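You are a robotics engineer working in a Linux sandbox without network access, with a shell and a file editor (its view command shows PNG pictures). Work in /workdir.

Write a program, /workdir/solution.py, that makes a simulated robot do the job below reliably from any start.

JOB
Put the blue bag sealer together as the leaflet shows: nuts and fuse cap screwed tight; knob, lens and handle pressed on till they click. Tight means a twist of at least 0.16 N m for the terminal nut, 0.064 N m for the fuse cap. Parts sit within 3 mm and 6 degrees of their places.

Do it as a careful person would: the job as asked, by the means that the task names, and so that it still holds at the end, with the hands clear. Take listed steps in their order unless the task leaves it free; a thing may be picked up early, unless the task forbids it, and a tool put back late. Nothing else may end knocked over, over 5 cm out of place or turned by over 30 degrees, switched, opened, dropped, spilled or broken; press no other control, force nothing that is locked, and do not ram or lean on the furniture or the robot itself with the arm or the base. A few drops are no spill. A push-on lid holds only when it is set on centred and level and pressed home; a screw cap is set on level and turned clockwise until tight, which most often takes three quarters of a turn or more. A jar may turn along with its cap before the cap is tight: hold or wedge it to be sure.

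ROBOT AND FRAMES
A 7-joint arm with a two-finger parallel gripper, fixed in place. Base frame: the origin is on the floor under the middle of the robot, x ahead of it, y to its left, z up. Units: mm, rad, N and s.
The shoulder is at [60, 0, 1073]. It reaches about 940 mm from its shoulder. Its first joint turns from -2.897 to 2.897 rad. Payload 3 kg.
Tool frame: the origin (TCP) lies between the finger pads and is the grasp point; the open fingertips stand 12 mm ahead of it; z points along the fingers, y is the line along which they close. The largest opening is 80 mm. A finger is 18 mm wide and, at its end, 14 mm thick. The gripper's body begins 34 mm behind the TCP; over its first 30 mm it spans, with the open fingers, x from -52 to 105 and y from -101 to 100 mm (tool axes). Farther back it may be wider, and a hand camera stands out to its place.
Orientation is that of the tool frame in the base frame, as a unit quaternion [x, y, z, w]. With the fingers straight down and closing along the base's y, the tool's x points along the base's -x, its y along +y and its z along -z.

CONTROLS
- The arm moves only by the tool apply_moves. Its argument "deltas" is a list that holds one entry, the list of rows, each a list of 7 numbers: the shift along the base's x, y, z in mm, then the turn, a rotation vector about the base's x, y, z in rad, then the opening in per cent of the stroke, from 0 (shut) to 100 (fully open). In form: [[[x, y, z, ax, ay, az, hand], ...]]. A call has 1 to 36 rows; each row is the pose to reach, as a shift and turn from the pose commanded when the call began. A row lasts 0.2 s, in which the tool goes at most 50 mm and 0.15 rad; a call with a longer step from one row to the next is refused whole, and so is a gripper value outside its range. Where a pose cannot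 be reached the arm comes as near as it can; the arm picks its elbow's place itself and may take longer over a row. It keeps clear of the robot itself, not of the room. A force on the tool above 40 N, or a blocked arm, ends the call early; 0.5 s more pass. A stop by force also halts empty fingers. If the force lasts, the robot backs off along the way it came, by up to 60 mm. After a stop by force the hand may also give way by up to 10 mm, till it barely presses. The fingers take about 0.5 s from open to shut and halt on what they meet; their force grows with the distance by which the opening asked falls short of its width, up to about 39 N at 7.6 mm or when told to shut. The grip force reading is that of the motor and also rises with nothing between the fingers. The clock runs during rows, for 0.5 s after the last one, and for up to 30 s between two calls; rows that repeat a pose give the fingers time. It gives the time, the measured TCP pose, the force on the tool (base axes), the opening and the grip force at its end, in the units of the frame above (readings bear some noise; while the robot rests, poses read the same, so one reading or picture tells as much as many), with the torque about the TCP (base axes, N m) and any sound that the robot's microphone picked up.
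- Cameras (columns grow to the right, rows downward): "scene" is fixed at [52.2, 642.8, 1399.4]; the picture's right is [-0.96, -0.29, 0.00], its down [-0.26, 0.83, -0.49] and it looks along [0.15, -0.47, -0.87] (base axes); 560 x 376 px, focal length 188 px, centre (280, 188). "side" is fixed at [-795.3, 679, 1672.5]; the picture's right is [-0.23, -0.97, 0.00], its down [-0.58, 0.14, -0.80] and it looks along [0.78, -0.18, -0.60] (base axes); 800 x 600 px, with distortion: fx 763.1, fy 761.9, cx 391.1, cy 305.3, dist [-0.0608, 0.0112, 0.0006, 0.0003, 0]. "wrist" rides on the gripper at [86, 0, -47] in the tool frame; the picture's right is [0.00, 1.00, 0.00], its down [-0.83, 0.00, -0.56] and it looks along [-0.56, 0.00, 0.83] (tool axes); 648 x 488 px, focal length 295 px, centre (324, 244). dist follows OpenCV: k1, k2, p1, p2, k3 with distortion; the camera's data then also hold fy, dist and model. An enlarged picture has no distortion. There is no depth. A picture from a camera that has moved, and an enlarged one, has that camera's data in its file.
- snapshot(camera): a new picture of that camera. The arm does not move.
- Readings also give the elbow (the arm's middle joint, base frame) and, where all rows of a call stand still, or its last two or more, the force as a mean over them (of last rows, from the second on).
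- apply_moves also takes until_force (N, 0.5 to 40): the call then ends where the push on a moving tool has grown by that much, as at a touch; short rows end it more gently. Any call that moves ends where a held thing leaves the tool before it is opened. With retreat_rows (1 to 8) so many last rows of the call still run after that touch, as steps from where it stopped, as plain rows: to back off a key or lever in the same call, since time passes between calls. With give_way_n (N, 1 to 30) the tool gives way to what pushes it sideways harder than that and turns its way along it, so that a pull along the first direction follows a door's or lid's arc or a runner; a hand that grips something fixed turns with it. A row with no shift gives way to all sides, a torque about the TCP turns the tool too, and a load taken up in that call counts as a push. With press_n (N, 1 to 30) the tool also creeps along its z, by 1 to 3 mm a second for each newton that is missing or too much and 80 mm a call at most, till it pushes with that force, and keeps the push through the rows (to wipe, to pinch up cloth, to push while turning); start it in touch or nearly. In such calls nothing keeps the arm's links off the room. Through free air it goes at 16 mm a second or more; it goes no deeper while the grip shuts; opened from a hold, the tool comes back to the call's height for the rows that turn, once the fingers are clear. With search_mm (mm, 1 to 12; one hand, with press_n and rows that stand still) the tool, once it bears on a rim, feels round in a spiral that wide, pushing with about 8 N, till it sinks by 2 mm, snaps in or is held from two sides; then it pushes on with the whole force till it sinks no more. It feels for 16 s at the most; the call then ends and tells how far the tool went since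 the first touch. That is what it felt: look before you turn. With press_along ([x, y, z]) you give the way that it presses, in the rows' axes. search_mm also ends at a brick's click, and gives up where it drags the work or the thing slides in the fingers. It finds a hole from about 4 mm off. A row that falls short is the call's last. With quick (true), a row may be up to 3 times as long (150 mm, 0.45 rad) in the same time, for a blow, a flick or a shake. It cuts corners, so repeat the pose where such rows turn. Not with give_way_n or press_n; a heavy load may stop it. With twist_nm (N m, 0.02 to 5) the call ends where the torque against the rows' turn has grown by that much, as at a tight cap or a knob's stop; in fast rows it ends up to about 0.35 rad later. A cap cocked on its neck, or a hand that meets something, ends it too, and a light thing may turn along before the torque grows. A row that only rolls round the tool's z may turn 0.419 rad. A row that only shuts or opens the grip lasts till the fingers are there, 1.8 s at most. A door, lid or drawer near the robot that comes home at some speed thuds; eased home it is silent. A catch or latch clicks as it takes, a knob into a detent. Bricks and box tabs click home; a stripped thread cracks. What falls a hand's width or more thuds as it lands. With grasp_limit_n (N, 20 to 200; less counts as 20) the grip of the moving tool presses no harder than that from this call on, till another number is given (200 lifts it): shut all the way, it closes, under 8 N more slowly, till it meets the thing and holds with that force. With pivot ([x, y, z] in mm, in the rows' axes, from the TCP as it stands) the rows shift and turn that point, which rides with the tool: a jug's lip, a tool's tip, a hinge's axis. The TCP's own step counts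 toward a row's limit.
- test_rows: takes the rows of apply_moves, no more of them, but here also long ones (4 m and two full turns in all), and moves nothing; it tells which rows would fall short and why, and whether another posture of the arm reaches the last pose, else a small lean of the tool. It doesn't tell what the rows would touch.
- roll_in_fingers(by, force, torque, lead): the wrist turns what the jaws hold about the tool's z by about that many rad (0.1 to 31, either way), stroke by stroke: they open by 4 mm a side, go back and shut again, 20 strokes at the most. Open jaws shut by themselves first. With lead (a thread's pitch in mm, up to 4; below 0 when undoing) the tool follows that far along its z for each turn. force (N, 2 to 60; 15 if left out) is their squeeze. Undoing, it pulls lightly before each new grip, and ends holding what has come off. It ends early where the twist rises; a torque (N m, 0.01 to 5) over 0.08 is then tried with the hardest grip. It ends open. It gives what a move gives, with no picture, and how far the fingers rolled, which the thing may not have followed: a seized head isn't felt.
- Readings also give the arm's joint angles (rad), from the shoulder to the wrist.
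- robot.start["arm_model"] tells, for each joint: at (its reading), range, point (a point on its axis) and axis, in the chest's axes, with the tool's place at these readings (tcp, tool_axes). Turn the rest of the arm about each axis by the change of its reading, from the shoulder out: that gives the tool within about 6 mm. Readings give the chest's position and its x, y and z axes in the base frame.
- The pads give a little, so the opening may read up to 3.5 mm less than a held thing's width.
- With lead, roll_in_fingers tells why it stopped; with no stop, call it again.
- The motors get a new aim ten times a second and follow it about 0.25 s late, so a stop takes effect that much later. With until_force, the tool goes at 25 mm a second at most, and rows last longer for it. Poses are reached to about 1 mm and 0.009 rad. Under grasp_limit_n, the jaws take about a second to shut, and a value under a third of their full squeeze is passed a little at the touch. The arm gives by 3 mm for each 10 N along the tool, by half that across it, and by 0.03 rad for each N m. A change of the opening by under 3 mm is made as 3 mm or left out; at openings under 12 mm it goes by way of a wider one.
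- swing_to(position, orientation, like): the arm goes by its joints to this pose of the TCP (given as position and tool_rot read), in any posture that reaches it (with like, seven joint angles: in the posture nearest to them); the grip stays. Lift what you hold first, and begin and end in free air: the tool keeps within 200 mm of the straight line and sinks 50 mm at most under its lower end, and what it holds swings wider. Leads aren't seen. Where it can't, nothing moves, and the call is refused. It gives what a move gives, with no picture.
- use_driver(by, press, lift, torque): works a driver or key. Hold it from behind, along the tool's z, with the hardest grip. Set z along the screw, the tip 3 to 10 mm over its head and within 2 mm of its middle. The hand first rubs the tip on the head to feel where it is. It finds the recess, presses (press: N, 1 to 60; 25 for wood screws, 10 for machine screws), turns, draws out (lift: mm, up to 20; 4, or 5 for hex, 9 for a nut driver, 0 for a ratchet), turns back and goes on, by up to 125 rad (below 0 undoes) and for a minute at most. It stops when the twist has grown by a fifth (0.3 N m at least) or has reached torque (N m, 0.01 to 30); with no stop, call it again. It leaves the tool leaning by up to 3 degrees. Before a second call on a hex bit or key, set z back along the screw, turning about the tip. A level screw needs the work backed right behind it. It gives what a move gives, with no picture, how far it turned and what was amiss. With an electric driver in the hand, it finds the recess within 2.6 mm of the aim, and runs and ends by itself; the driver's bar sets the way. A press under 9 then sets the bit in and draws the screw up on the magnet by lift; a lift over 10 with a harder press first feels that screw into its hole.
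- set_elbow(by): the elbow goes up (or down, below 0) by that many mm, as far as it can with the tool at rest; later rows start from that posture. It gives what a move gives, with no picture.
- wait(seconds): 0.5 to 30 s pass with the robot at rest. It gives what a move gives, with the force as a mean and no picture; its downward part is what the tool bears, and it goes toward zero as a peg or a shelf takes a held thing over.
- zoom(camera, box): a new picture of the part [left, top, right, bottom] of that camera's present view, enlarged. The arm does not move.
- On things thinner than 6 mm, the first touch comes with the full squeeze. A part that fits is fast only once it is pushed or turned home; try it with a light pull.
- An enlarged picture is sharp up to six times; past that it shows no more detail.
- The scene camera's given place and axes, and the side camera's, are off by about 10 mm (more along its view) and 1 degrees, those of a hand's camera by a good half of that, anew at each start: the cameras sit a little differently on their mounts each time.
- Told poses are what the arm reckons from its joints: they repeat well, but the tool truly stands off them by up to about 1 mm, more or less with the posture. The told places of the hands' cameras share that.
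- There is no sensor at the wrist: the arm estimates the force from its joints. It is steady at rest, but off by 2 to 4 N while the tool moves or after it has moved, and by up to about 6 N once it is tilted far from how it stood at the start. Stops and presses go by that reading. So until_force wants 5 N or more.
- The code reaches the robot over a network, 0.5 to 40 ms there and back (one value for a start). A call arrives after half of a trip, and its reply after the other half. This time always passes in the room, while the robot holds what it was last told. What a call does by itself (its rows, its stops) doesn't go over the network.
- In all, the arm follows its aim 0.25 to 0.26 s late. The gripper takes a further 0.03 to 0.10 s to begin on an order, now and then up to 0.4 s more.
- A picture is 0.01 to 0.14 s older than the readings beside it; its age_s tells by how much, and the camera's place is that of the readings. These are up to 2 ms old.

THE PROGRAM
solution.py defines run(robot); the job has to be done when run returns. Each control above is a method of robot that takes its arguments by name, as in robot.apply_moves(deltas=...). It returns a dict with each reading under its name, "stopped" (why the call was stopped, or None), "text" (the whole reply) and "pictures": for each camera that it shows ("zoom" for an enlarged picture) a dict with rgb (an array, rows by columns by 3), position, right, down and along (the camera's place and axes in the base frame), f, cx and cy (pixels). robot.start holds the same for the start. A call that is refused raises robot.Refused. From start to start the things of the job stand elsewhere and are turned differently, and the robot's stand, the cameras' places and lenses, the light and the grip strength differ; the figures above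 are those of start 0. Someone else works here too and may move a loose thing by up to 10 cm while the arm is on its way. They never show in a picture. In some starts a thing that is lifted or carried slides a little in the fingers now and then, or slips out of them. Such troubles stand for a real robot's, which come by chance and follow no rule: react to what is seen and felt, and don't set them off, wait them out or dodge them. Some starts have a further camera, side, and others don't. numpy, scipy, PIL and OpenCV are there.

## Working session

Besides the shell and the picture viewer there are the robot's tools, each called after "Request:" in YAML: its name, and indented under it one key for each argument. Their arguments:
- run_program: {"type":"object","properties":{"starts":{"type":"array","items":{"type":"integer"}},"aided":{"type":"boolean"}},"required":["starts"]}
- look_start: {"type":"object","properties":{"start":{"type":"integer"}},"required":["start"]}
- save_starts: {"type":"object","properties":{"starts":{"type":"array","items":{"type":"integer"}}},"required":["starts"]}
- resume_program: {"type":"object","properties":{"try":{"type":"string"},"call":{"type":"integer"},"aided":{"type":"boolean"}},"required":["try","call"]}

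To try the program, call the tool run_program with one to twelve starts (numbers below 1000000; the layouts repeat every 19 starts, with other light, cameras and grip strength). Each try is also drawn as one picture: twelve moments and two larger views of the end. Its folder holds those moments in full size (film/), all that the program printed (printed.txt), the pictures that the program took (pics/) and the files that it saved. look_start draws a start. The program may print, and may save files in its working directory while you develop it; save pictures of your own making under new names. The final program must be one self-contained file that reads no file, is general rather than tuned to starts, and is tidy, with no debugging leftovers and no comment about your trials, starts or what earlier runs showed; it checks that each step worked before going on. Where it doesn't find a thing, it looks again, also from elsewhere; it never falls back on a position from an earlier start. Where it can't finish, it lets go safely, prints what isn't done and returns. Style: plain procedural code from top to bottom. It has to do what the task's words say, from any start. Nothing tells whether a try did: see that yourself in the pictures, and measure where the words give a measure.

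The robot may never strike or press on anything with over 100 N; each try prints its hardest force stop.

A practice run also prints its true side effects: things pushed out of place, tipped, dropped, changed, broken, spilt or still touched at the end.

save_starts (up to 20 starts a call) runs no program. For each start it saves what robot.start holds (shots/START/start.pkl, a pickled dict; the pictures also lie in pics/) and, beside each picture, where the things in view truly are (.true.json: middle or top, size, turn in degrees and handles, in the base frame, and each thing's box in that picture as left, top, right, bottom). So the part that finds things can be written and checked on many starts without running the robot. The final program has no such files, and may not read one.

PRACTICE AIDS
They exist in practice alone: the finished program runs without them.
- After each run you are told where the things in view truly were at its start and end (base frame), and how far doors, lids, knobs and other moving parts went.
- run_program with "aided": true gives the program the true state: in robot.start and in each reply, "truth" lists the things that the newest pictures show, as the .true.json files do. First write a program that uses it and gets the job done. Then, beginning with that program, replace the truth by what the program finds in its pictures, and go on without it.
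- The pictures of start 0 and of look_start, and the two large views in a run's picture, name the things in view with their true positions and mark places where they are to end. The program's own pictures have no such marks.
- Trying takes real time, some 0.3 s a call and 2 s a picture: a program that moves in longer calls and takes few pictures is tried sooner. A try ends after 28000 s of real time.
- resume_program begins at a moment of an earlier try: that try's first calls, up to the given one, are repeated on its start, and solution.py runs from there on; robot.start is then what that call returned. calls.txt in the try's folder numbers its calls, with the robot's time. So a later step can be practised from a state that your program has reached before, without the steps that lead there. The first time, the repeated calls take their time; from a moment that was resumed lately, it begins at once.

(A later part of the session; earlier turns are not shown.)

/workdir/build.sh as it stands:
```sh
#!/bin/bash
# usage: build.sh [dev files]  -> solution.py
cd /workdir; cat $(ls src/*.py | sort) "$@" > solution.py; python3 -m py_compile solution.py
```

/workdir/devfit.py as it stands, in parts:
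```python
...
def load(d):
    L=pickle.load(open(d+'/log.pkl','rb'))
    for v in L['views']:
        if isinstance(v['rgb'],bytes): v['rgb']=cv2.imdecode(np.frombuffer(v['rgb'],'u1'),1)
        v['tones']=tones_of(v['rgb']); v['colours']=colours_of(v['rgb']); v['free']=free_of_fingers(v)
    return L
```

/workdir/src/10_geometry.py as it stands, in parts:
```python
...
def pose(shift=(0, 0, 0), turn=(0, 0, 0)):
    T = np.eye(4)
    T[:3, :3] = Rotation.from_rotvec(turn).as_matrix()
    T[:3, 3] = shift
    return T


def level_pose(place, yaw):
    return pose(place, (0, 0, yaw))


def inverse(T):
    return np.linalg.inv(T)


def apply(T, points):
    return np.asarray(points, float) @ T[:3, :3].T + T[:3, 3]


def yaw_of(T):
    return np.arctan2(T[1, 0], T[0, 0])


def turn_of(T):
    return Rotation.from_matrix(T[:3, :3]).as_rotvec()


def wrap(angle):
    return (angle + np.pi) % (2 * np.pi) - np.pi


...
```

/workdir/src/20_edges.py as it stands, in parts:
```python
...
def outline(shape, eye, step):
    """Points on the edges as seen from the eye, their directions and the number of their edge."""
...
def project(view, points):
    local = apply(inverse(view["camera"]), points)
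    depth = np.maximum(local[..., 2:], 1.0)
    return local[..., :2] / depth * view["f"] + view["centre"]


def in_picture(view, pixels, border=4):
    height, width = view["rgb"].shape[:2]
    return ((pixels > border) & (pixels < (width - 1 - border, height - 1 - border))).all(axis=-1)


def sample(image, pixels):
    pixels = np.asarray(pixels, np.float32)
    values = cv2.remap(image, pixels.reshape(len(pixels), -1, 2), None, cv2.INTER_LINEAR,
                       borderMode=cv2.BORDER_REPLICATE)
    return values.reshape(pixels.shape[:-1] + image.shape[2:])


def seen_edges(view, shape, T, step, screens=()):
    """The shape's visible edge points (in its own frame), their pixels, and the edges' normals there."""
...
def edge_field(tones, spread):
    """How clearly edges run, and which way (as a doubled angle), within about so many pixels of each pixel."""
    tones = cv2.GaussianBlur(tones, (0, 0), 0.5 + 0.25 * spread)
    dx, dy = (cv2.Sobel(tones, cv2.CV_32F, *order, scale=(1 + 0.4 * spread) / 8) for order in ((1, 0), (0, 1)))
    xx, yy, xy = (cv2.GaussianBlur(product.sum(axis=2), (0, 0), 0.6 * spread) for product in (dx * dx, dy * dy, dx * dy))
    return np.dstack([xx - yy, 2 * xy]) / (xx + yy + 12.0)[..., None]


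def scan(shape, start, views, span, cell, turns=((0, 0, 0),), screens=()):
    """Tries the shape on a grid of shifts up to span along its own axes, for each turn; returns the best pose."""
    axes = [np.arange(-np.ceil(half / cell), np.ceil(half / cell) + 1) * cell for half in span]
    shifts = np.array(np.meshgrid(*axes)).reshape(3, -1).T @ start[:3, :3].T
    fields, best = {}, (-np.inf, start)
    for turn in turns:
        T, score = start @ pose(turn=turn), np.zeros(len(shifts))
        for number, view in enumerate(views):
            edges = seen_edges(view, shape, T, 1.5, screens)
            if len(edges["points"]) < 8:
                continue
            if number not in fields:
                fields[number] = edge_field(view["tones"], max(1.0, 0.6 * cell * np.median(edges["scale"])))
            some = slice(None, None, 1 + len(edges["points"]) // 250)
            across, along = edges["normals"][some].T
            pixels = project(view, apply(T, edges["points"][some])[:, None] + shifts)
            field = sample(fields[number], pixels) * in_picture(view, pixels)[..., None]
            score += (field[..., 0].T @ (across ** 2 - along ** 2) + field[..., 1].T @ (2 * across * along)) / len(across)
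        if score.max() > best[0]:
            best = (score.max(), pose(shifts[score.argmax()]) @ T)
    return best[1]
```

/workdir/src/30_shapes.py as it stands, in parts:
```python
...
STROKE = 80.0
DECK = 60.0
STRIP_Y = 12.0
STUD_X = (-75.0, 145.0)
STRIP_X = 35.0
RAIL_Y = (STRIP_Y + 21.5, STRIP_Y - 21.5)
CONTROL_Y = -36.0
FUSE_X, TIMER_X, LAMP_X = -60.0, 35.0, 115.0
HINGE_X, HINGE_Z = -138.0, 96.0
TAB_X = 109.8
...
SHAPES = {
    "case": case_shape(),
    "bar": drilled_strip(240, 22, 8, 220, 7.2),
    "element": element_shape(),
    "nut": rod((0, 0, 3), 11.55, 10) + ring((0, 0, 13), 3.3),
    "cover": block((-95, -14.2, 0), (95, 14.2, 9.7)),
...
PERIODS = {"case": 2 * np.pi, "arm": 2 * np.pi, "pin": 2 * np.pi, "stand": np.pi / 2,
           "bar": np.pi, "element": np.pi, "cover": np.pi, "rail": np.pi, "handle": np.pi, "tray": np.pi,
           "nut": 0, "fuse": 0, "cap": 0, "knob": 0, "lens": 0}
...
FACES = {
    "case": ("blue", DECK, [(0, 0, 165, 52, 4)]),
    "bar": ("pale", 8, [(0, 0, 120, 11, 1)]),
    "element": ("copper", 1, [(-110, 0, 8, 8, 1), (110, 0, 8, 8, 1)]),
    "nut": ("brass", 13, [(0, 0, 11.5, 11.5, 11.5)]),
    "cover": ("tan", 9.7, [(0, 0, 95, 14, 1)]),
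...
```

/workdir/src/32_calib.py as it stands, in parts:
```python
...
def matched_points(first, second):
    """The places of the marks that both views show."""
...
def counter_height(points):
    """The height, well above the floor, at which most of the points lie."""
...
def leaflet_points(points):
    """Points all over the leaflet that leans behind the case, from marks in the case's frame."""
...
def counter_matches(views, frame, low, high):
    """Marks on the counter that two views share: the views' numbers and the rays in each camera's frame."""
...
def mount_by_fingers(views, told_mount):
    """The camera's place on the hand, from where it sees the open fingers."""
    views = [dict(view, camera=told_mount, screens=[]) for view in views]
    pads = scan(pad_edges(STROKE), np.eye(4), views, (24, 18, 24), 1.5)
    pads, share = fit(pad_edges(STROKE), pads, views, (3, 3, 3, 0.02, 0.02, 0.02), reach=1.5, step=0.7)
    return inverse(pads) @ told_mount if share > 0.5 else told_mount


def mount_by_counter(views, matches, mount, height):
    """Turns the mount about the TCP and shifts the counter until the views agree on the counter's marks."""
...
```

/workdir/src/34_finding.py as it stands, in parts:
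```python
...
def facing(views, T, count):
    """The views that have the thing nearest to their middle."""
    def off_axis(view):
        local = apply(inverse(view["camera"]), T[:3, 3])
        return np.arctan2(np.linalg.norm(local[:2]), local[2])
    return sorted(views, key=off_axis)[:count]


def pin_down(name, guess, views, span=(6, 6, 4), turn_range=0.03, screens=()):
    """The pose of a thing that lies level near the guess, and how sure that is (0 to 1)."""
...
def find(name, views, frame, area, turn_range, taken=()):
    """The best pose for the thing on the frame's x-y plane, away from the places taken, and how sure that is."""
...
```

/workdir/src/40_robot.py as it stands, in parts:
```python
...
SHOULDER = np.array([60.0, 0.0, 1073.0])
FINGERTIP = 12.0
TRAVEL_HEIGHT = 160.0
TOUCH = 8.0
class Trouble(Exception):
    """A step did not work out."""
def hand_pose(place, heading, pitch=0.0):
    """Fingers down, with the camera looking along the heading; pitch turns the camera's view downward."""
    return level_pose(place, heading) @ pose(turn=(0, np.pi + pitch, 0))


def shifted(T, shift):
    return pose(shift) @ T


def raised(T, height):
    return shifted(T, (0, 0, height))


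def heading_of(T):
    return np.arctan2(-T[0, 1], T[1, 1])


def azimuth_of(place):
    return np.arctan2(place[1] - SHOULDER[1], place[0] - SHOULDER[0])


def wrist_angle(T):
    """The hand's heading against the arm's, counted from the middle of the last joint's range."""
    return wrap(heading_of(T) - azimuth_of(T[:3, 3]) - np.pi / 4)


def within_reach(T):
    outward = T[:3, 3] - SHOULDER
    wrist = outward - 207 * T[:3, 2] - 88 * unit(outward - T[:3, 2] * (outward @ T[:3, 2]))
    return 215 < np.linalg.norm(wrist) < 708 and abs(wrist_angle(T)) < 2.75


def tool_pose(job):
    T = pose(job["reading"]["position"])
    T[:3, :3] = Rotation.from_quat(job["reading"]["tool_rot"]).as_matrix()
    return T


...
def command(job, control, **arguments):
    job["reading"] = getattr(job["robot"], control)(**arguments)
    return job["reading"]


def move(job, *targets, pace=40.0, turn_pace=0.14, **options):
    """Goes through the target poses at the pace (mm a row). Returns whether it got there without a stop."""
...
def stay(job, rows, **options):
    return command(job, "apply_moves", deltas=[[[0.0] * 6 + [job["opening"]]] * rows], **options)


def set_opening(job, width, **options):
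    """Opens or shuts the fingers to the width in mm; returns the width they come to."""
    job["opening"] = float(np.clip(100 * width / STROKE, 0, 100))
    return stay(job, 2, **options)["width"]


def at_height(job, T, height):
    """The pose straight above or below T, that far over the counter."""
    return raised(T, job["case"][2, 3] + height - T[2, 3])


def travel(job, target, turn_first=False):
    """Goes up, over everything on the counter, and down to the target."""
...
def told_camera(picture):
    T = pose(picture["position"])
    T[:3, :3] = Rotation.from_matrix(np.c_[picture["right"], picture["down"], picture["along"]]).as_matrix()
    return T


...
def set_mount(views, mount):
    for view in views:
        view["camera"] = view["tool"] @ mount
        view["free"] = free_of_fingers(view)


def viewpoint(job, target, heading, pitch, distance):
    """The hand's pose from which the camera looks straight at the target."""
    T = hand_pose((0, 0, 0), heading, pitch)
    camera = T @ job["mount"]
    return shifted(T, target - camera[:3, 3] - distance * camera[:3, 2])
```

View /workdir/runs/016_start0/film.png

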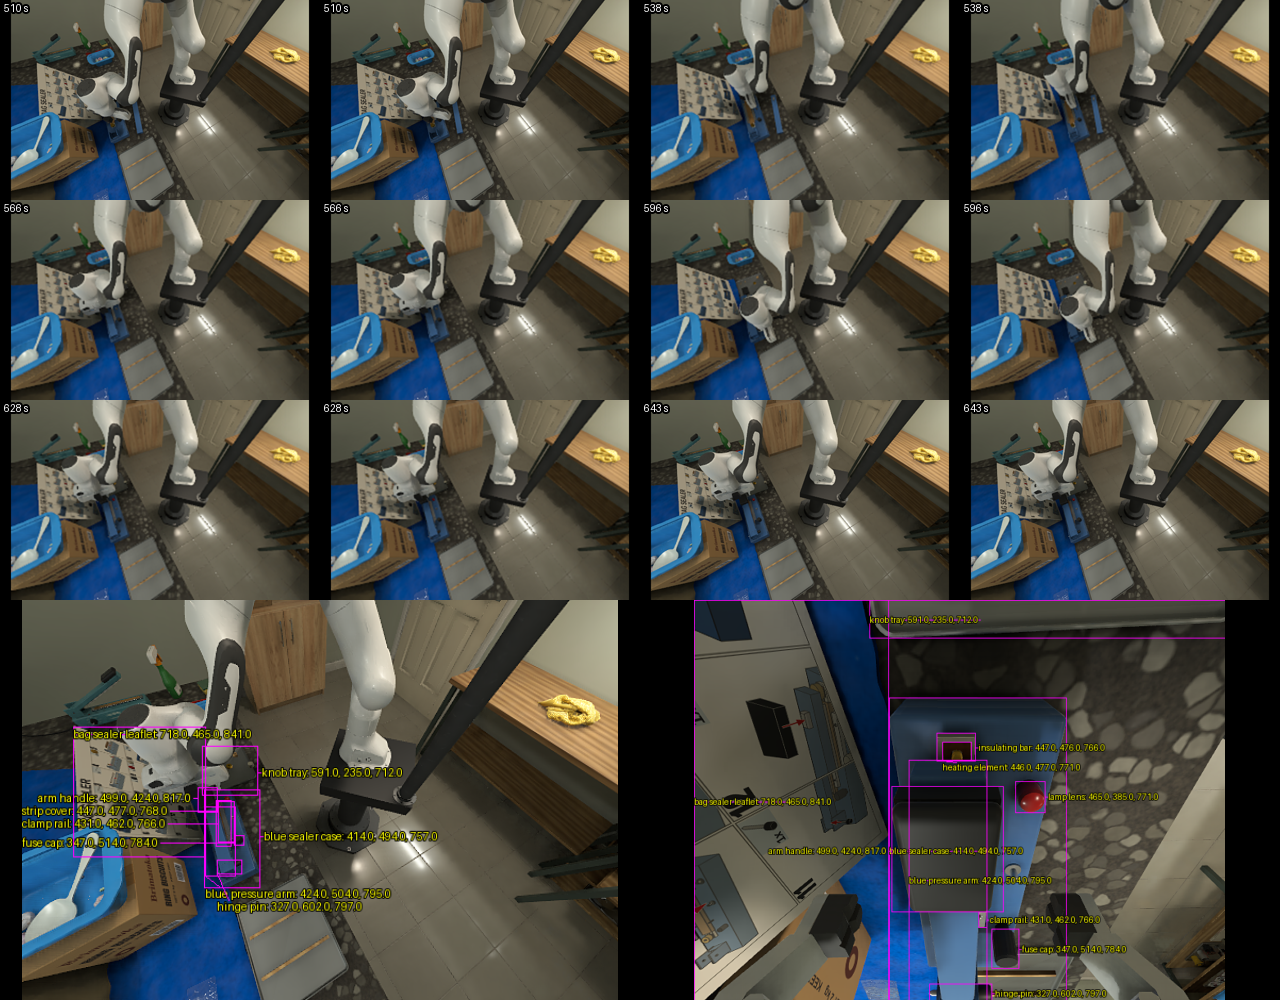

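```bash
cd /workdir
python3 - <<'E'
import re
s=open('/workdir/src/20_edges.py').read()
old=s[s.index('def scan('):]
new='''def scan(shape, start, views, span, cell, turns=((0, 0, 0),), screens=(), frame=None):
    """Tries the shape on a grid of shifts up to span, for each of the turns, and returns the best pose.
    Shifts and turns are along and about the frame's axes, or else the shape's own."""
    frame = start if frame is None else frame
    axes = [np.arange(-np.ceil(half / cell), np.ceil(half / cell) + 1) * cell for half in span]
    shifts = np.array(np.meshgrid(*axes)).reshape(3, -1).T @ frame[:3, :3].T
    fields, best = {}, (-np.inf, start)
    for turn in turns:
        T, score = frame @ pose(turn=turn) @ inverse(frame) @ start, np.zeros(len(shifts))
        for number, view in enumerate(views):
            edges = seen_edges(view, shape, T, 1.5, screens)
            if len(edges["points"]) < 8:
                continue
            if number not in fields:
                fields[number] = edge_field(view["tones"], max(1.0, 0.6 * cell * np.median(edges["scale"])))
            some = slice(None, None, 1 + len(edges["points"]) // 250)
            across, along = edges["normals"][some].T
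            pixels = project(view, apply(T, edges["points"][some])[:, None] + shifts)
            field = sample(fields[number], pixels) * in_picture(view, pixels)[..., None]
            score += (field[..., 0].T @ (across ** 2 - along ** 2) + field[..., 1].T @ (2 * across * along)) / len(across)
        if score.max() > best[0]:
            best = (score.max(), pose(shifts[score.argmax()]) @ T)
    return best[1]
'''
open('/workdir/src/20_edges.py','w').write(s.replace(old,new))
E
cat > src/50_survey.py <<'E'


# ---------------------------------------------------------------- surveying the counter

SURE = 0.42

# Spots in the case's frame to look at, each with the hand's turn and pitch and the camera's distance.
OVERVIEW = [(340, -80, 0.0, 0.3, 270), (280, -70, 0.9, 0.1, 290), (60, -80, -0.7, 0.2, 290),
            (-20, -70, 0.0, 0.0, 290), (-320, -70, 0.0, 0.2, 290), (-370, -70, 1.0, 0.25, 290)]

# Where in the case's frame things are looked for first, how high they lie, and how far they may be turned.
COUNTER = ((-620, -280), (600, 180))
STRIP_TRAY = (((-560, -240), (-170, 120)), 12, 0.3)
FRONT = (((-250, -240), (250, -50)), 0, 0.5)
KNOB_TRAY = (((140, -240), (520, 120)), 3, np.pi)
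HOMES = {"bar": STRIP_TRAY, "element": STRIP_TRAY, "cover": STRIP_TRAY, "rail": STRIP_TRAY, "arm": FRONT,
         "nut": KNOB_TRAY, "stand": KNOB_TRAY, "fuse": KNOB_TRAY, "cap": KNOB_TRAY, "knob": KNOB_TRAY,
         "lens": KNOB_TRAY, "handle": KNOB_TRAY, "pin": (KNOB_TRAY[0], 18, 0.5), "tray": (KNOB_TRAY[0], 0, 0.5)}


def named(job, name):
    return next(thing for thing in job["things"] if thing["name"] == name)


def find_case(job):
    """Sweeps the camera round the robot until it sees the case; returns the views taken."""
    first = azimuth_of(tool_pose(job)[:3, 3])
    way = 0.35 if first < 0.45 else -0.35
    views, points = [], np.zeros((0, 3))
    for step in (0, 1, 2, 3, 4, 1.5, -1, -2, -3):
        azimuth = np.clip(first + step * way, -2.5, 2.5)
        move(job, hand_pose(SHOULDER + (380 * np.cos(azimuth), 380 * np.sin(azimuth), -30), azimuth))
        views.append(take_view(job))
        if len(views) < 2:
            continue
        job["mount"] = mount_by_fingers(views, job["told_mount"])
        set_mount(views, job["mount"])
        points = np.vstack([points, matched_points(*views[-2:])])
        height = counter_height(points)
        if height is None:
            continue
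        frame = level_pose((*SHOULDER[:2], height), azimuth - np.pi / 2)
        T, sure = find("case", views[-3:], frame, ((-600, 200), (600, 900)), np.pi / 2)
        if sure > 0.55:
            job["case"] = T
            return views
    raise Trouble("the sealer's case is not in sight")


def look_at(job, x, y, turn, pitch, distance):
    """A view of a spot in the case's frame, from the front turned by that much."""
    target, heading = apply(job["case"], (x, y, 0)), yaw_of(job["case"]) + np.pi / 2 + turn
    for extra in (0.0, 0.15, 0.3, -0.15, -0.3):
        T = viewpoint(job, target, heading, pitch + extra, distance)
        if within_reach(T):
            break
    travel(job, T)
    return take_view(job)


def look_over_counter(job, spots):
    """Takes views of the spots, beginning at the nearer end of their row."""
    here = apply(inverse(job["case"]), tool_pose(job)[:3, 3])
    if abs(spots[0][0] - here[0]) > abs(spots[-1][0] - here[0]):
        spots = spots[::-1]
    return [look_at(job, *spot) for spot in spots]


def spot_thing(job, thing, views, area, heights, turn_range):
    """Looks for a thing in the views, within the area and at the heights given; returns whether it shows."""
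    if thing["name"] == "fuse" and spot_thing(job, named(job, "stand"), views, area, heights, turn_range):
        thing["pose"] = named(job, "stand")["pose"].copy()
        return True
    taken = [other["pose"][:3, 3] for other in job["things"]
             if other is not thing and other["pose"] is not None and (other["name"] == thing["name"] or other["done"])]
    found = [find(thing["name"], views, raised(job["case"], height), area, turn_range, taken) for height in heights]
    T, sure = max(found, key=lambda candidate: candidate[1])
    thing["pose"] = T if sure > SURE else None
    return sure > SURE


def spot_loose_things(job, views):
    loose = [thing for thing in job["things"] if not thing["done"]]
    for thing in loose:
        thing["pose"] = None
    for thing in loose:
        area, height, turn_range = HOMES[thing["name"]]
        spot_thing(job, thing, views, area, [height], turn_range)


def survey(job):
    """Finds the case, settles the camera's mount and the counter's height, and finds the loose parts."""
    high_views = find_case(job)
    views = look_over_counter(job, OVERVIEW)
    matches = counter_matches(views, job["case"], np.array([-600, -240]), (560, 80))
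    if len(matches) > 40:
        job["mount"], job["case"][2, 3] = mount_by_counter(views, matches, job["mount"], job["case"][2, 3])
    set_mount(views + high_views, job["mount"])
    job["case"], _ = pin_down("case", job["case"], facing(views, job["case"], 3), (6, 6, 0), 0.02)
    marks = [matched_points(a, b) for a, b in zip(high_views + views, (high_views + views)[1:])]
    job["leaflet"] = apply(job["case"], leaflet_points(apply(inverse(job["case"]), np.vstack(marks))))
    spot_loose_things(job, views)


def look_for(job, part):
    """Looks all over the counter for a part that is not where it was thought to be."""
    job["opening"] = 100.0
    for turn in (0.0, -0.5):
        views = look_over_counter(job, [(x, y, own + turn, *rest) for x, y, own, *rest in OVERVIEW])
        spot_loose_things(job, views)
        heights = sorted({HOMES[part["name"]][1], 10 if part["name"] == "pin" else 2, DECK + 4})
        if part["pose"] is not None or spot_thing(job, part, views, COUNTER, heights, np.pi):
            return
    raise Trouble(f"the {part['label']} is not in sight")


def fitted_shapes(job):
    return [(SHAPES[part["name"]], part["pose"]) for part in job["parts"] if part["done"]]


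def set_case(job, T):
    """Gives the case, and the parts that are fitted to it, a new pose."""
    for part in job["parts"]:
        if part["done"]:
            part["pose"] = T @ inverse(job["case"]) @ part["pose"]
    job["case"] = T


def see_case(job, view, held=()):
    """Corrects the case's pose for the arm's present posture; returns whether the case shows there."""
    T, share = fit(SHAPES["case"], job["case"], [view], (1, 1, 0.5, 0.0005, 0.0005, 0.003),
                   screens=fitted_shapes(job) + list(held))
    if share > 0.5:
        set_case(job, T)
    return share > 0.5


def look_for_case(job):
    for turn in (0.0, 0.5):
        views = look_over_counter(job, [(60, -40, turn - 0.6, 0.2, 320), (-40, -40, turn + 0.3, 0.1, 320)])
        T, sure = find("case", views, job["case"], ((-330, -250), (330, 250)), np.pi / 2)
        if sure > 0.4:
            return set_case(job, T)
    raise Trouble("the sealer's case is not in sight")
E
cat > src/60_fetch.py <<'E'


# ---------------------------------------------------------------- fetching a part

# How each part is gripped: its width there and the TCP's place in its frame.
GRIPS = {
    "bar": (22, (45, 0, 15)), "element": (6, (80, 0, 8.5)), "cover": (28.4, (30, 0, 14.5)),
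    "rail": (13, (30, 0, 17)), "nut": (23, (0, 0, 15.5)), "fuse": (6.2, (0, 0, 32)),
    "cap": (23.3, (0, 0, 24)), "knob": (25, (0, 0, 16)), "lens": (17, (0, 0, 15)),
    "arm": (36, (35, 0, 29)), "pin": (16, (0, -3, 3)), "handle": (46, (0, 0, 17)),
}
ROOM = 10.0


def grip_choices(name):
    """The ways to grip a part: the hand's pose in the part's frame, the width there, and a cost."""
    width, place = GRIPS[name]
    if not PERIODS[name]:
        return [(raised(hand_pose(place, heading), lift), width, 0.5 * lift)
                for heading in np.arange(24) * np.pi / 12 for lift in (0, 3)]
    if name == "pin":
        return [(hand_pose(place, np.pi / 2), width, 0)]
    if name == "arm":
        return [(hand_pose(place, np.pi), width, 0), (hand_pose((-40, 0, place[2]), 0), width, 4)]
    if name == "handle":
        return [(hand_pose(place, quarter * np.pi / 2), 72 if quarter % 2 else width, 5 * (quarter % 2))
                for quarter in range(4)]
    return [(level_pose((0, 0, 3 * lean), flip) @ hand_pose(place, np.pi, -lean), width, 20 * lean)
            for lean in (0, 0.06, 0.12, 0.18, 0.24) for flip in (0, np.pi)]


def obstacles(job, part):
    """Points on everything that the hand has to keep clear of."""
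    above = np.array([0.0, 1.0, 1e4])
    others = [("case", job["case"])] + [(thing["name"], thing["pose"]) for thing in job["things"]
                                        if thing is not part and thing["pose"] is not None]
    return np.vstack([job["leaflet"]] + [apply(T, outline(SHAPES[name], above, 3.0)[0]) for name, T in others])


def clearance(hand, opening, points):
    """The least gap between the points and the hand as it comes down to that pose."""
    x, y, z = apply(inverse(hand), points).T
    gaps = [np.max([np.abs(x - middle) - half_x, np.abs(y) - half_y, z - front], axis=0).min()
            for middle, half_x, half_y, front in ((0, 9, opening / 2 + 14, FINGERTIP), (0, 11, opening / 2 + 28, -8),
                                                  (0, 35, 101, -34), (26.5, 78.5, 45, -34))]
    return min(gaps)


def seat_for(job, part, held):
    """The part's seat, turned in the way that suits the hand best among those that fit."""
    seat = job["case"] @ part["seat"]
    period = PERIODS[part["name"]]
    turn = wrap(yaw_of(job["case"]) + part["heading"] - heading_of(seat @ inverse(held)))
    return seat @ pose(turn=(0, 0, period * np.round(turn / period) if period else turn))


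def choose_grip(job, part):
    """The best hand pose in the part's frame, and the part's width between the fingers."""
    points, usual, ranked = obstacles(job, part), yaw_of(job["case"]) + np.pi / 2 + 0.4, []
    for grip, width, cost in grip_choices(part["name"]):
        hand = part["pose"] @ grip
        if within_reach(hand) and within_reach(seat_for(job, part, inverse(grip)) @ grip):
            gap = clearance(hand, min(STROKE, width + ROOM), points)
            ranked.append((cost + 0.5 * abs(wrap(heading_of(hand) - usual)) - min(gap, 7.0), grip, width))
    if not ranked:
        raise Trouble(f"the {part['label']} is out of reach")
    return min(ranked, key=lambda choice: choice[0])[1:]


def screens_for(job, part):
    """The shapes that may hide some of the part."""
    stand = named(job, "stand")["pose"]
    screens = [(SHAPES["case"], job["case"])] + fitted_shapes(job)
    return screens + ([(SHAPES["stand"], stand)] if part["name"] == "fuse" and stand is not None else [])


def look_closely(job, part, views):
    """Takes one more view of a loose part and corrects its pose; returns whether it is still there."""
    views.append(take_view(job))
    T, sure = pin_down(part["name"], part["pose"], views, (6, 6, 2), screens=screens_for(job, part))
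    _, still = pin_down(part["name"], T, views[-1:], (0, 0, 0), 0.0, screens_for(job, part))
    part["pose"] = T if min(sure, still) > 0.8 * SURE else None
    return part["pose"] is not None


def feel_way(job, target, pace):
    """Goes to the target until the hand touches something; returns how far short of it the hand stays."""
    for _ in range(2):
        move(job, target, pace=pace, until_force=TOUCH)
        short = np.linalg.norm(tool_pose(job)[:3, 3] - target[:3, 3])
        if short < 1.5:
            break
    return short


def let_go(job):
    set_opening(job, job["reading"]["width"] + 8)
    move(job, raised(tool_pose(job), 45), pace=10)
    set_opening(job, STROKE)
    job["held"] = None


def grip_part(job, part):
    """Looks at the part on the way down and takes hold of it. Returns whether it is in the fingers."""
    grip, width = choose_grip(job, part)
    views, job["opening"] = [], 100.0
    travel(job, at_height(job, part["pose"] @ grip, TRAVEL_HEIGHT))
    if not look_closely(job, part, views):
        return False
    move(job, raised(part["pose"] @ grip, 45))
    if not look_closely(job, part, views):
        return False
    hand = part["pose"] @ grip
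    job["opening"] = min(100.0, 100 * (width + ROOM) / STROKE)
    move(job, raised(hand, 28), pace=8)
    if feel_way(job, hand, 5) > 3 or not width - 4.5 < set_opening(job, 0, grasp_limit_n=200) < width + 2:
        let_go(job)
        part["pose"] = None
        return False
    job["held"], job["width"] = inverse(grip), job["reading"]["width"]
    job["held"][[0, 2], 3] = (inverse(tool_pose(job)) @ part["pose"])[[0, 2], 3]
    return True


def see_held(job, part, view):
    """Corrects where the part sits in the fingers, in which it may have slid; returns whether it shows there."""
    shape, start = SHAPES[part["name"]], view["tool"] @ job["held"]
    closing = np.abs(job["held"][1, :3]) > 0.7
    freedom = np.r_[np.where(closing, 0.3, 1.0), np.where(closing, 0.02, 0.004)]
    if not PERIODS[part["name"]]:
        freedom = np.array([1, 1, 0.5, 0.005, 0.005, 0])
    T, share = fit(shape, start, [view], freedom, step=0.8)
    tilts = np.outer(np.linspace(-0.24, 0.24, 17), (0, 1, 0))
    slid, slid_share = fit(shape, scan(shape, start, [view], (9, 0, 9), 1.0, tilts, frame=view["tool"]),
                           [view], freedom, step=0.8)
    job["held"] = inverse(view["tool"]) @ (slid if slid_share > share + 0.05 else T)
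    return max(share, slid_share) > 0.35 and job["reading"]["width"] > job["width"] - 2.5
E
cat > src/70_fitting.py <<'E'


# ---------------------------------------------------------------- fitting a part

UP, FORWARD = np.array([0.0, 0.0, 1.0]), np.array([0.0, -1.0, 0.0])

# The side that each part comes from, and its distance from its seat: where it is lined up, where the hand
# stops, and where it has to be at least to have found its way in.
APPROACHES = {
    "bar": (UP, 24, 0, 3), "element": (UP, 17, 4.5, 7), "nut": (UP, 14, 3, 8), "cover": (UP, 13, 0, 3),
    "rail": (UP, 16, 5.5, 9), "fuse": (UP, 22, 0, 4), "cap": (UP, 29, 0, 5), "knob": (UP, 15, 0, 6),
    "lens": (UP, 14, 0, 6), "arm": (UP, 45, 0, 3), "pin": (FORWARD, 61, -0.5, 1.5), "handle": (UP, 14, 0, 4),
}

# Threads: pitch, squeeze while turning, twist to reach, and squeeze for the last strokes.
THREADS = {"nut": (1.0, 20, 0.2, 200), "cap": (1.5, 22, 0.08, 26)}
CLICKING = ("knob", "lens", "handle")


def hand_for(job, part, offset):
    """The hand's pose that has the held part at the offset from its seat (in the case's axes)."""
    return shifted(seat_for(job, part, job["held"]), job["case"][:3, :3] @ offset) @ inverse(job["held"])


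def off_seat(job, part, T):
    """How far a pose of the part is from its seat, in the case's axes."""
    return apply(inverse(job["case"] @ part["seat"]), T[:3, 3])


def see_work(job, part):
    """Looks at the held part and at the case; returns whether each of them shows."""
    view = take_view(job)
    held = see_held(job, part, view)
    in_hand = [(SHAPES[part["name"]], view["tool"] @ job["held"])]
    case = see_case(job, view, in_hand)
    if part["name"] == "handle" and case:
        arm = named(job, "arm")
        arm["pose"], _ = fit(SHAPES["arm"], arm["pose"], [view], (0.3, 1, 0.3, 0.001, 0.001, 0.007), screens=in_hand)
    return held, case


def seat_shift(job, part):
    """How far the tab for the handle stands off its place, since the arm has some play on its pin."""
    if part["name"] != "handle":
        return np.zeros(3)
    return off_seat(job, part, named(job, "arm")["pose"] @ pose((TAB_X, 0, 0))) * (1, 1, 0)


def line_up(job, part, offset):
    """Brings the held part, by sight, to the offset from its seat. Returns whether it is still held."""
    for _ in range(4):
        move(job, hand_for(job, part, offset + seat_shift(job, part)), pace=10, until_force=2 * TOUCH)
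        if not see_work(job, part)[0]:
            return False
        error = inverse(tool_pose(job)) @ hand_for(job, part, offset + seat_shift(job, part))
        if np.linalg.norm(error[:3, 3]) < 0.8 and np.linalg.norm(turn_of(error)) < 0.008:
            break
    return True


def carry(job, part):
    """Lifts the gripped part and carries it to above its seat. Returns whether it is still held."""
    move(job, raised(tool_pose(job), 25), pace=8)
    if not see_held(job, part, take_view(job)):
        return False
    side, hover, _, _ = APPROACHES[part["name"]]
    for _ in range(3):
        above = at_height(job, hand_for(job, part, side * hover), TRAVEL_HEIGHT)
        travel(job, above, turn_first=abs(wrist_angle(above) - wrist_angle(tool_pose(job))) > 1.6)
        held, case = see_work(job, part)
        if case or not held:
            return held
        look_for_case(job)
    raise Trouble("the sealer's case does not show clearly")


def set_on(job, part):
    """Lines the held part up and feels it into its place. Returns whether it went in."""
    side, hover, stop, inside = APPROACHES[part["name"]]
    across = np.cross(side, (1, 0, 0))
    for dither in np.array([(0, 0), (0, 0), (1, 0), (-1, 0), (0, 1), (0, -1)]) @ np.array([(1, 0, 0), across]):
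        if not line_up(job, part, side * hover + dither):
            return False
        feel_way(job, hand_for(job, part, side * stop + dither + seat_shift(job, part)), 2.5)
        if not see_held(job, part, take_view(job)):
            return False
        if off_seat(job, part, tool_pose(job) @ job["held"]) @ side < inside:
            return True
    raise Trouble(f"the {part['label']} does not go into its place")


def screw_tight(job, part):
    """Turns the part down its thread until the twist is reached. Returns whether it was."""
    pitch, squeeze, twist, last_squeeze = THREADS[part["name"]]
    seated = hand_for(job, part, np.zeros(3))[:3, 3]
    for turns in (1, 3, 3, 3, 1):
        tight = command(job, "roll_in_fingers", by=2 * np.pi * turns, force=squeeze, torque=twist, lead=pitch)["stopped"]
        job["opening"] = 100 * job["reading"]["width"] / STROKE
        move(job, hand_pose(seated, heading_of(tool_pose(job))), pace=3, until_force=TOUCH)
        if tight:
            break
    for _ in range(2):
        first = hand_pose(seated, yaw_of(job["case"]) + np.pi / 2 + 0.9)
        move(job, first)
        set_opening(job, 0, grasp_limit_n=last_squeeze)
        stay(job, 3)
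        move(job, first @ pose(turn=(0, 0, 1.5)), turn_pace=0.1)
        set_opening(job, job["width"] + ROOM, grasp_limit_n=200)
    return bool(tight)


def push_till_click(job, forces):
    """Pushes down with each of the forces in turn; returns whether a click was heard."""
    start = tool_pose(job)
    for force in forces:
        move(job, raised(tool_pose(job), -3 - 0.3 * force), pace=0.6, until_force=force)
        clicked = any(word in job["reading"]["text"] for word in ("snap", "click"))
        move(job, start, pace=3)
        if clicked:
            return True
    return False


def press_home(job, part):
    """Presses the part on, first in the fingers and then with their tips. Returns whether it clicked."""
    seated = hand_for(job, part, seat_shift(job, part))
    clicked = push_till_click(job, (16, 25))
    if not clicked:
        let_go(job)
        set_opening(job, 0)
        seat = seat_for(job, part, inverse(seated) @ job["case"] @ part["seat"])
        feel_way(job, hand_pose(apply(seat, (0, 0, FACES[part["name"]][1] + FINGERTIP)), heading_of(seated)), 3)
        clicked = push_till_click(job, (25, 34))
    elif part["name"] == "handle":
        for _ in range(2):
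            see_work(job, part)
            move(job, hand_for(job, part, 0.5 * UP), pace=1, until_force=TOUCH)
    return clicked


def inspect(job, part):
    """Looks at the part that was just let go, and returns whether it sits in its place."""
    view = take_view(job)
    shape, screens = SHAPES[part["name"]], screens_for(job, part)
    seat = seat_for(job, part, inverse(view["tool"]) @ part["pose"])
    see_case(job, view, [(shape, seat)])
    seat = seat_for(job, part, inverse(view["tool"]) @ part["pose"])
    freedom = (2, 2, 2, 0.01, 0.02, 0.02 if PERIODS[part["name"]] else 0)
    tilts = np.outer(np.linspace(-0.12, 0.12, 13), (0, 1, 0))
    T, share = fit(shape, seat, [view], freedom, screens=screens)
    other, other_share = fit(shape, scan(shape, raised(seat, 8), [view], (6, 6, 10), 1.5, tilts, screens),
                             [view], freedom, screens=screens)
    T, share = (other, other_share) if other_share > share + 0.08 else (T, share)
    part["pose"] = T if share > 0.35 else None
    corners = outline(shape, np.ones(3) * 1e3, 9)[0]
    return share > 0.35 and np.linalg.norm(apply(T, corners) - apply(seat, corners), axis=1).max() < 2.6


def on_its_post(job, part):
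    """Whether a part that is screwed or pressed on stands where only that is left to do."""
    x, y, z = off_seat(job, part, part["pose"]) - seat_shift(job, part)
    return part["name"] in (*THREADS, *CLICKING) and np.hypot(x, y) < 2 and z < APPROACHES[part["name"]][3]


def fit_part(job, part):
    """Fetches the part and fits it, trying again when it is lost or does not sit right."""
    fast = part["name"] not in (*THREADS, *CLICKING)
    for _ in range(6):
        if part["pose"] is None:
            look_for(job, part)
        if not grip_part(job, part):
            continue
        if not (on_its_post(job, part) or carry(job, part) and set_on(job, part)):
            let_go(job)
            part["pose"] = None
            continue
        part["pose"] = tool_pose(job) @ job["held"]
        if part["name"] in THREADS:
            fast = screw_tight(job, part)
        elif not fast:
            fast = press_home(job, part)
        let_go(job)
        if inspect(job, part) and fast:
            part["done"] = True
            return
    raise Trouble(f"the {part['label']} does not sit right")
E
cat > src/80_main.py <<'E'


# ---------------------------------------------------------------- the job

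ALONG, ACROSS = np.pi, np.pi / 2

# The leaflet's steps: the part, its name in words, its seat in the case's frame and the hand's heading there.
STEPS = [
    ("bar", "insulating bar", (STRIP_X, STRIP_Y, DECK), ALONG),
    ("element", "heating element", (STRIP_X, STRIP_Y, DECK + 8), ALONG),
    ("nut", "terminal nut by the hinge", (STUD_X[0], STRIP_Y, DECK + 9), ACROSS),
    ("nut", "terminal nut at the free end", (STUD_X[1], STRIP_Y, DECK + 9), ACROSS),
    ("cover", "strip cover", (STRIP_X, STRIP_Y, DECK + 1), ALONG),
    ("rail", "back clamp rail", (STRIP_X, RAIL_Y[0], DECK), ALONG),
    ("rail", "front clamp rail", (STRIP_X, RAIL_Y[1], DECK), ALONG),
    ("fuse", "fuse", (FUSE_X, CONTROL_Y, DECK), ACROSS),
    ("cap", "fuse cap", (FUSE_X, CONTROL_Y, DECK + 8.5), ACROSS),
    ("knob", "timer knob", (TIMER_X, CONTROL_Y, DECK + 2), ACROSS),
    ("lens", "lamp lens", (LAMP_X, CONTROL_Y, DECK + 1.5), ACROSS),
    ("arm", "pressure arm", (0, STRIP_Y, HINGE_Z - 25), ALONG),
    ("pin", "hinge pin", (HINGE_X, STRIP_Y - 30.2, HINGE_Z), ACROSS),
    ("handle", "handle", (TAB_X, STRIP_Y, HINGE_Z + 10), ALONG),
]


def new_job(robot):
    job = {"robot": robot, "reading": robot.start, "opening": 100.0, "case": None, "held": None}
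    job["mount"] = job["told_mount"] = inverse(tool_pose(job)) @ told_camera(robot.start["pictures"]["wrist"])
    job["parts"] = [{"name": name, "label": label, "seat": pose(seat), "heading": heading, "pose": None, "done": False}
                    for name, label, seat, heading in STEPS]
    job["things"] = [{"name": name, "pose": None, "done": False} for name in ("stand", "tray")] + job["parts"]
    return job


def clear_away(job):
    """Puts a part that is still held back where it was taken from, and lifts the hand clear."""
    if job["held"] is not None:
        part = next(part for part in job["parts"] if not part["done"])
        hand = part["pose"] @ inverse(job["held"])
        travel(job, raised(hand, 30))
        feel_way(job, hand, 3)
        let_go(job)
    if job["case"] is not None:
        move(job, at_height(job, tool_pose(job), TRAVEL_HEIGHT + 60))


def run(robot):
    job = new_job(robot)
    try:
        survey(job)
        for part in job["parts"]:
            fit_part(job, part)
    except (Trouble, robot.Refused) as trouble:
        print(f"Stopped: {trouble}.")
    clear_away(job)
    missing = [part["label"] for part in job["parts"] if not part["done"]]
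    print("Not fitted: " + ", ".join(missing) + "." if missing else "The sealer is put together.")
E
cat > dev/common.py <<'E'


# ======== DEV ========
import pickle,time,os,sys,traceback,re
np.set_printoptions(suppress=True,linewidth=200,precision=1)
NAME={'blue sealer case':'case','insulating bar':'bar','heating element':'element','clamp rail':'rail','strip cover':'cover','ceramic fuse':'fuse','blue pressure arm':'arm','hinge pin':'pin','terminal nut':'nut','fuse cap':'cap','timer knob':'knob','lamp lens':'lens','arm handle':'handle','knob tray':'tray'}
DEV=dict(n=0,views=[],fits=[],job=None,truth=None,log=open('dev.txt','w'),base=0)
def say(*a,**k): print(*a,file=DEV['log'],flush=True,**k)
class Spy:
    def __init__(s,r): s.r=r; s.start=r.start; s.Refused=r.Refused
    def __getattr__(s,k):
        f=getattr(s.r,k)
        def g(**a):
            o=f(**a); DEV['n']+=1
            if o.get('truth') is not None: DEV['truth']=o['truth']
            if k not in('snapshot','zoom'):
                opt={x:y for x,y in a.items() if x!='deltas'}
                txt=[l for l in o['text'].split('\n') if not l.split(':')[0].strip() in('t','position','tool_rot','wrist_force','ft_torque','width','finger_force','joint angles','elbow','mean force','chest position','chest axes',"joints allow a turn about the tool's z of",'truth','','stops so far')]
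                if k!='apply_moves' or o['stopped'] or txt or DEV.get('all'):
                    j=DEV['job']; p=apply(inverse(j['case']),o['position']) if j and j.get('case') is not None and 'position' in o else ''
                    t=' '.join(txt).replace("the force on the tool changed by as much as was asked; the commanded pose now lies on the row's line, as far along as the tool got",'touch')
                    say('  #%d'%DEV['n'],k[:5],opt,p,'F',o.get('wrist_force'),'w',o.get('width'),'|',t[:420])
            return o
        return g
_take=take_view
def take_view(job):
    v=_take(job); v['n']=DEV['n']; DEV['last']=v
    w={k:x for k,x in v.items() if k not in('tones','colours','free','rgb')}; w['rgb']=cv2.imencode('.jpg',v['rgb'],[1,95,cv2.IMWRITE_JPEG_SAMPLING_FACTOR,cv2.IMWRITE_JPEG_SAMPLING_FACTOR_444])[1].tobytes(); w['truth']=DEV['truth']; DEV['views'].append(w)
    return v
_fit=fit
def fit(shape,start,views,*a,**k):
    T,q=_fit(shape,start,views,*a,**k)
    nm=[n for n in SHAPES if SHAPES[n] is shape]
    DEV['fits'].append((nm[0] if nm else '?',T,q,[v['n'] for v in views],[([n for n in SHAPES if SHAPES[n] is s][0],P) for s,P in k.get('screens',())],sys._getframe(1).f_code.co_name))
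    return T,q
def rel(T,ref):
    if T is None or ref is None: return 'None'
    D=inverse(ref)@T; return '%s %s'%(D[:3,3],(turn_of(D)*1000).round(0).astype(int))
def shares(k): return ' '.join('%.2f'%f[2] for f in DEV['fits'][k:])
def truth(job,*names):
    tr=DEV['truth']
    if tr is None: return
    for t in tr:
        if NAME.get(t['name']) in names:
            say('   TRUE',t['name'],apply(inverse(job['case']),t['centre']),'yaw',round(t['yaw']-np.degrees(yaw_of(job['case']))),'tilt',t['tilt'],np.array(t['foot_top_z'])-702)
def save_state(job,tag):
    pickle.dump({k:v for k,v in job.items() if k not in('robot','reading')},open('state_%s.pkl'%tag,'wb')); say('== state',tag,'after call',DEV['n'],'t',job['reading']['t'])
def dump():
    pickle.dump(dict(views=DEV['views'],fits=DEV['fits'],job={k:v for k,v in DEV['job'].items() if k not in('robot',)and k!='reading'}),open('log.pkl','wb'))
def resume(robot,path,call=0):
    robot=Spy(robot); job=pickle.load(open('/workdir/runs/'+path,'rb')); job.update(robot=robot,reading=robot.start); DEV['job']=job; DEV['n']=call; return job
def wrapf(name,before=None,after=None):
    f=globals()[name]
    def g(job,*a,**k):
        c=before(job,*a) if before else None
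        k0=len(DEV['fits']); r=f(job,*a,**k)
        if after: after(job,r,c,k0,*a)
        return r
    globals()[name]=g
wrapf('see_held',lambda j,*a:j['held'].copy(),lambda j,r,c,k,p,v:say('   held#%d'%v['n'],r,shares(k),rel(j['held'],c),'w',j['reading']['width']))
wrapf('see_case',lambda j,*a:j['case'].copy(),lambda j,r,c,k,v,*a:say('   case#%d'%v['n'],r,shares(k),rel(j['case'],c)))
wrapf('look_closely',lambda j,p,v:p['pose'].copy(),lambda j,r,c,k,p,v:say('   look#%d'%v[-1]['n'],r,shares(k),rel(p['pose'],c),'at',rel(p['pose'],j['case'])))
wrapf('grip_part',None,lambda j,r,c,k,p:say('  grip',r,'w',j['reading']['width'],'force',j['reading']['finger_force'],'at',rel(tool_pose(j),j['case']).split(']')[0],'heading %.2f'%wrap(heading_of(tool_pose(j))-yaw_of(j['case'])),'wrist %.2f'%wrist_angle(tool_pose(j))))
wrapf('inspect',None,lambda j,r,c,k,p:(say('  INSPECT',p['name'],r,shares(k),rel(p['pose'],j['case']@p['seat'])),truth(j,p['name'])))
wrapf('set_on',None,lambda j,r,c,k,p:say('  set_on',r,off_seat(j,p,tool_pose(j)@j['held'])))
wrapf('look_for',lambda j,p:say('  !! LOOK_FOR',p['label']),lambda j,r,c,k,p:(say('  found',rel(p['pose'],j['case'])),truth(j,p['name'])))
wrapf('look_for_case',lambda j:say('  !! LOOK_FOR_CASE'))
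wrapf('spot_loose_things',None,lambda j,r,c,k,v:say('  spotted',[(t['name'],None if t['pose'] is None else (*apply(inverse(j['case']),t['pose'][:3,3]).round().astype(int).tolist(),round(float(wrap(yaw_of(t['pose'])-yaw_of(j['case']))),2))) for t in j['things'] if not t['done']]))
wrapf('fit_part',lambda j,p:(save_state(j,str([q is p for q in j['parts']].index(True))),say('##',p['label'])))
_new=new_job
def new_job(robot):
    DEV['job']=_new(Spy(robot)); return DEV['job']
_run=run
def run(robot):
    try: _run(robot)
    except Exception: say(traceback.format_exc()); raise
    finally: dump()
E
./build.sh dev/common.py
```

```text
(no output)
```

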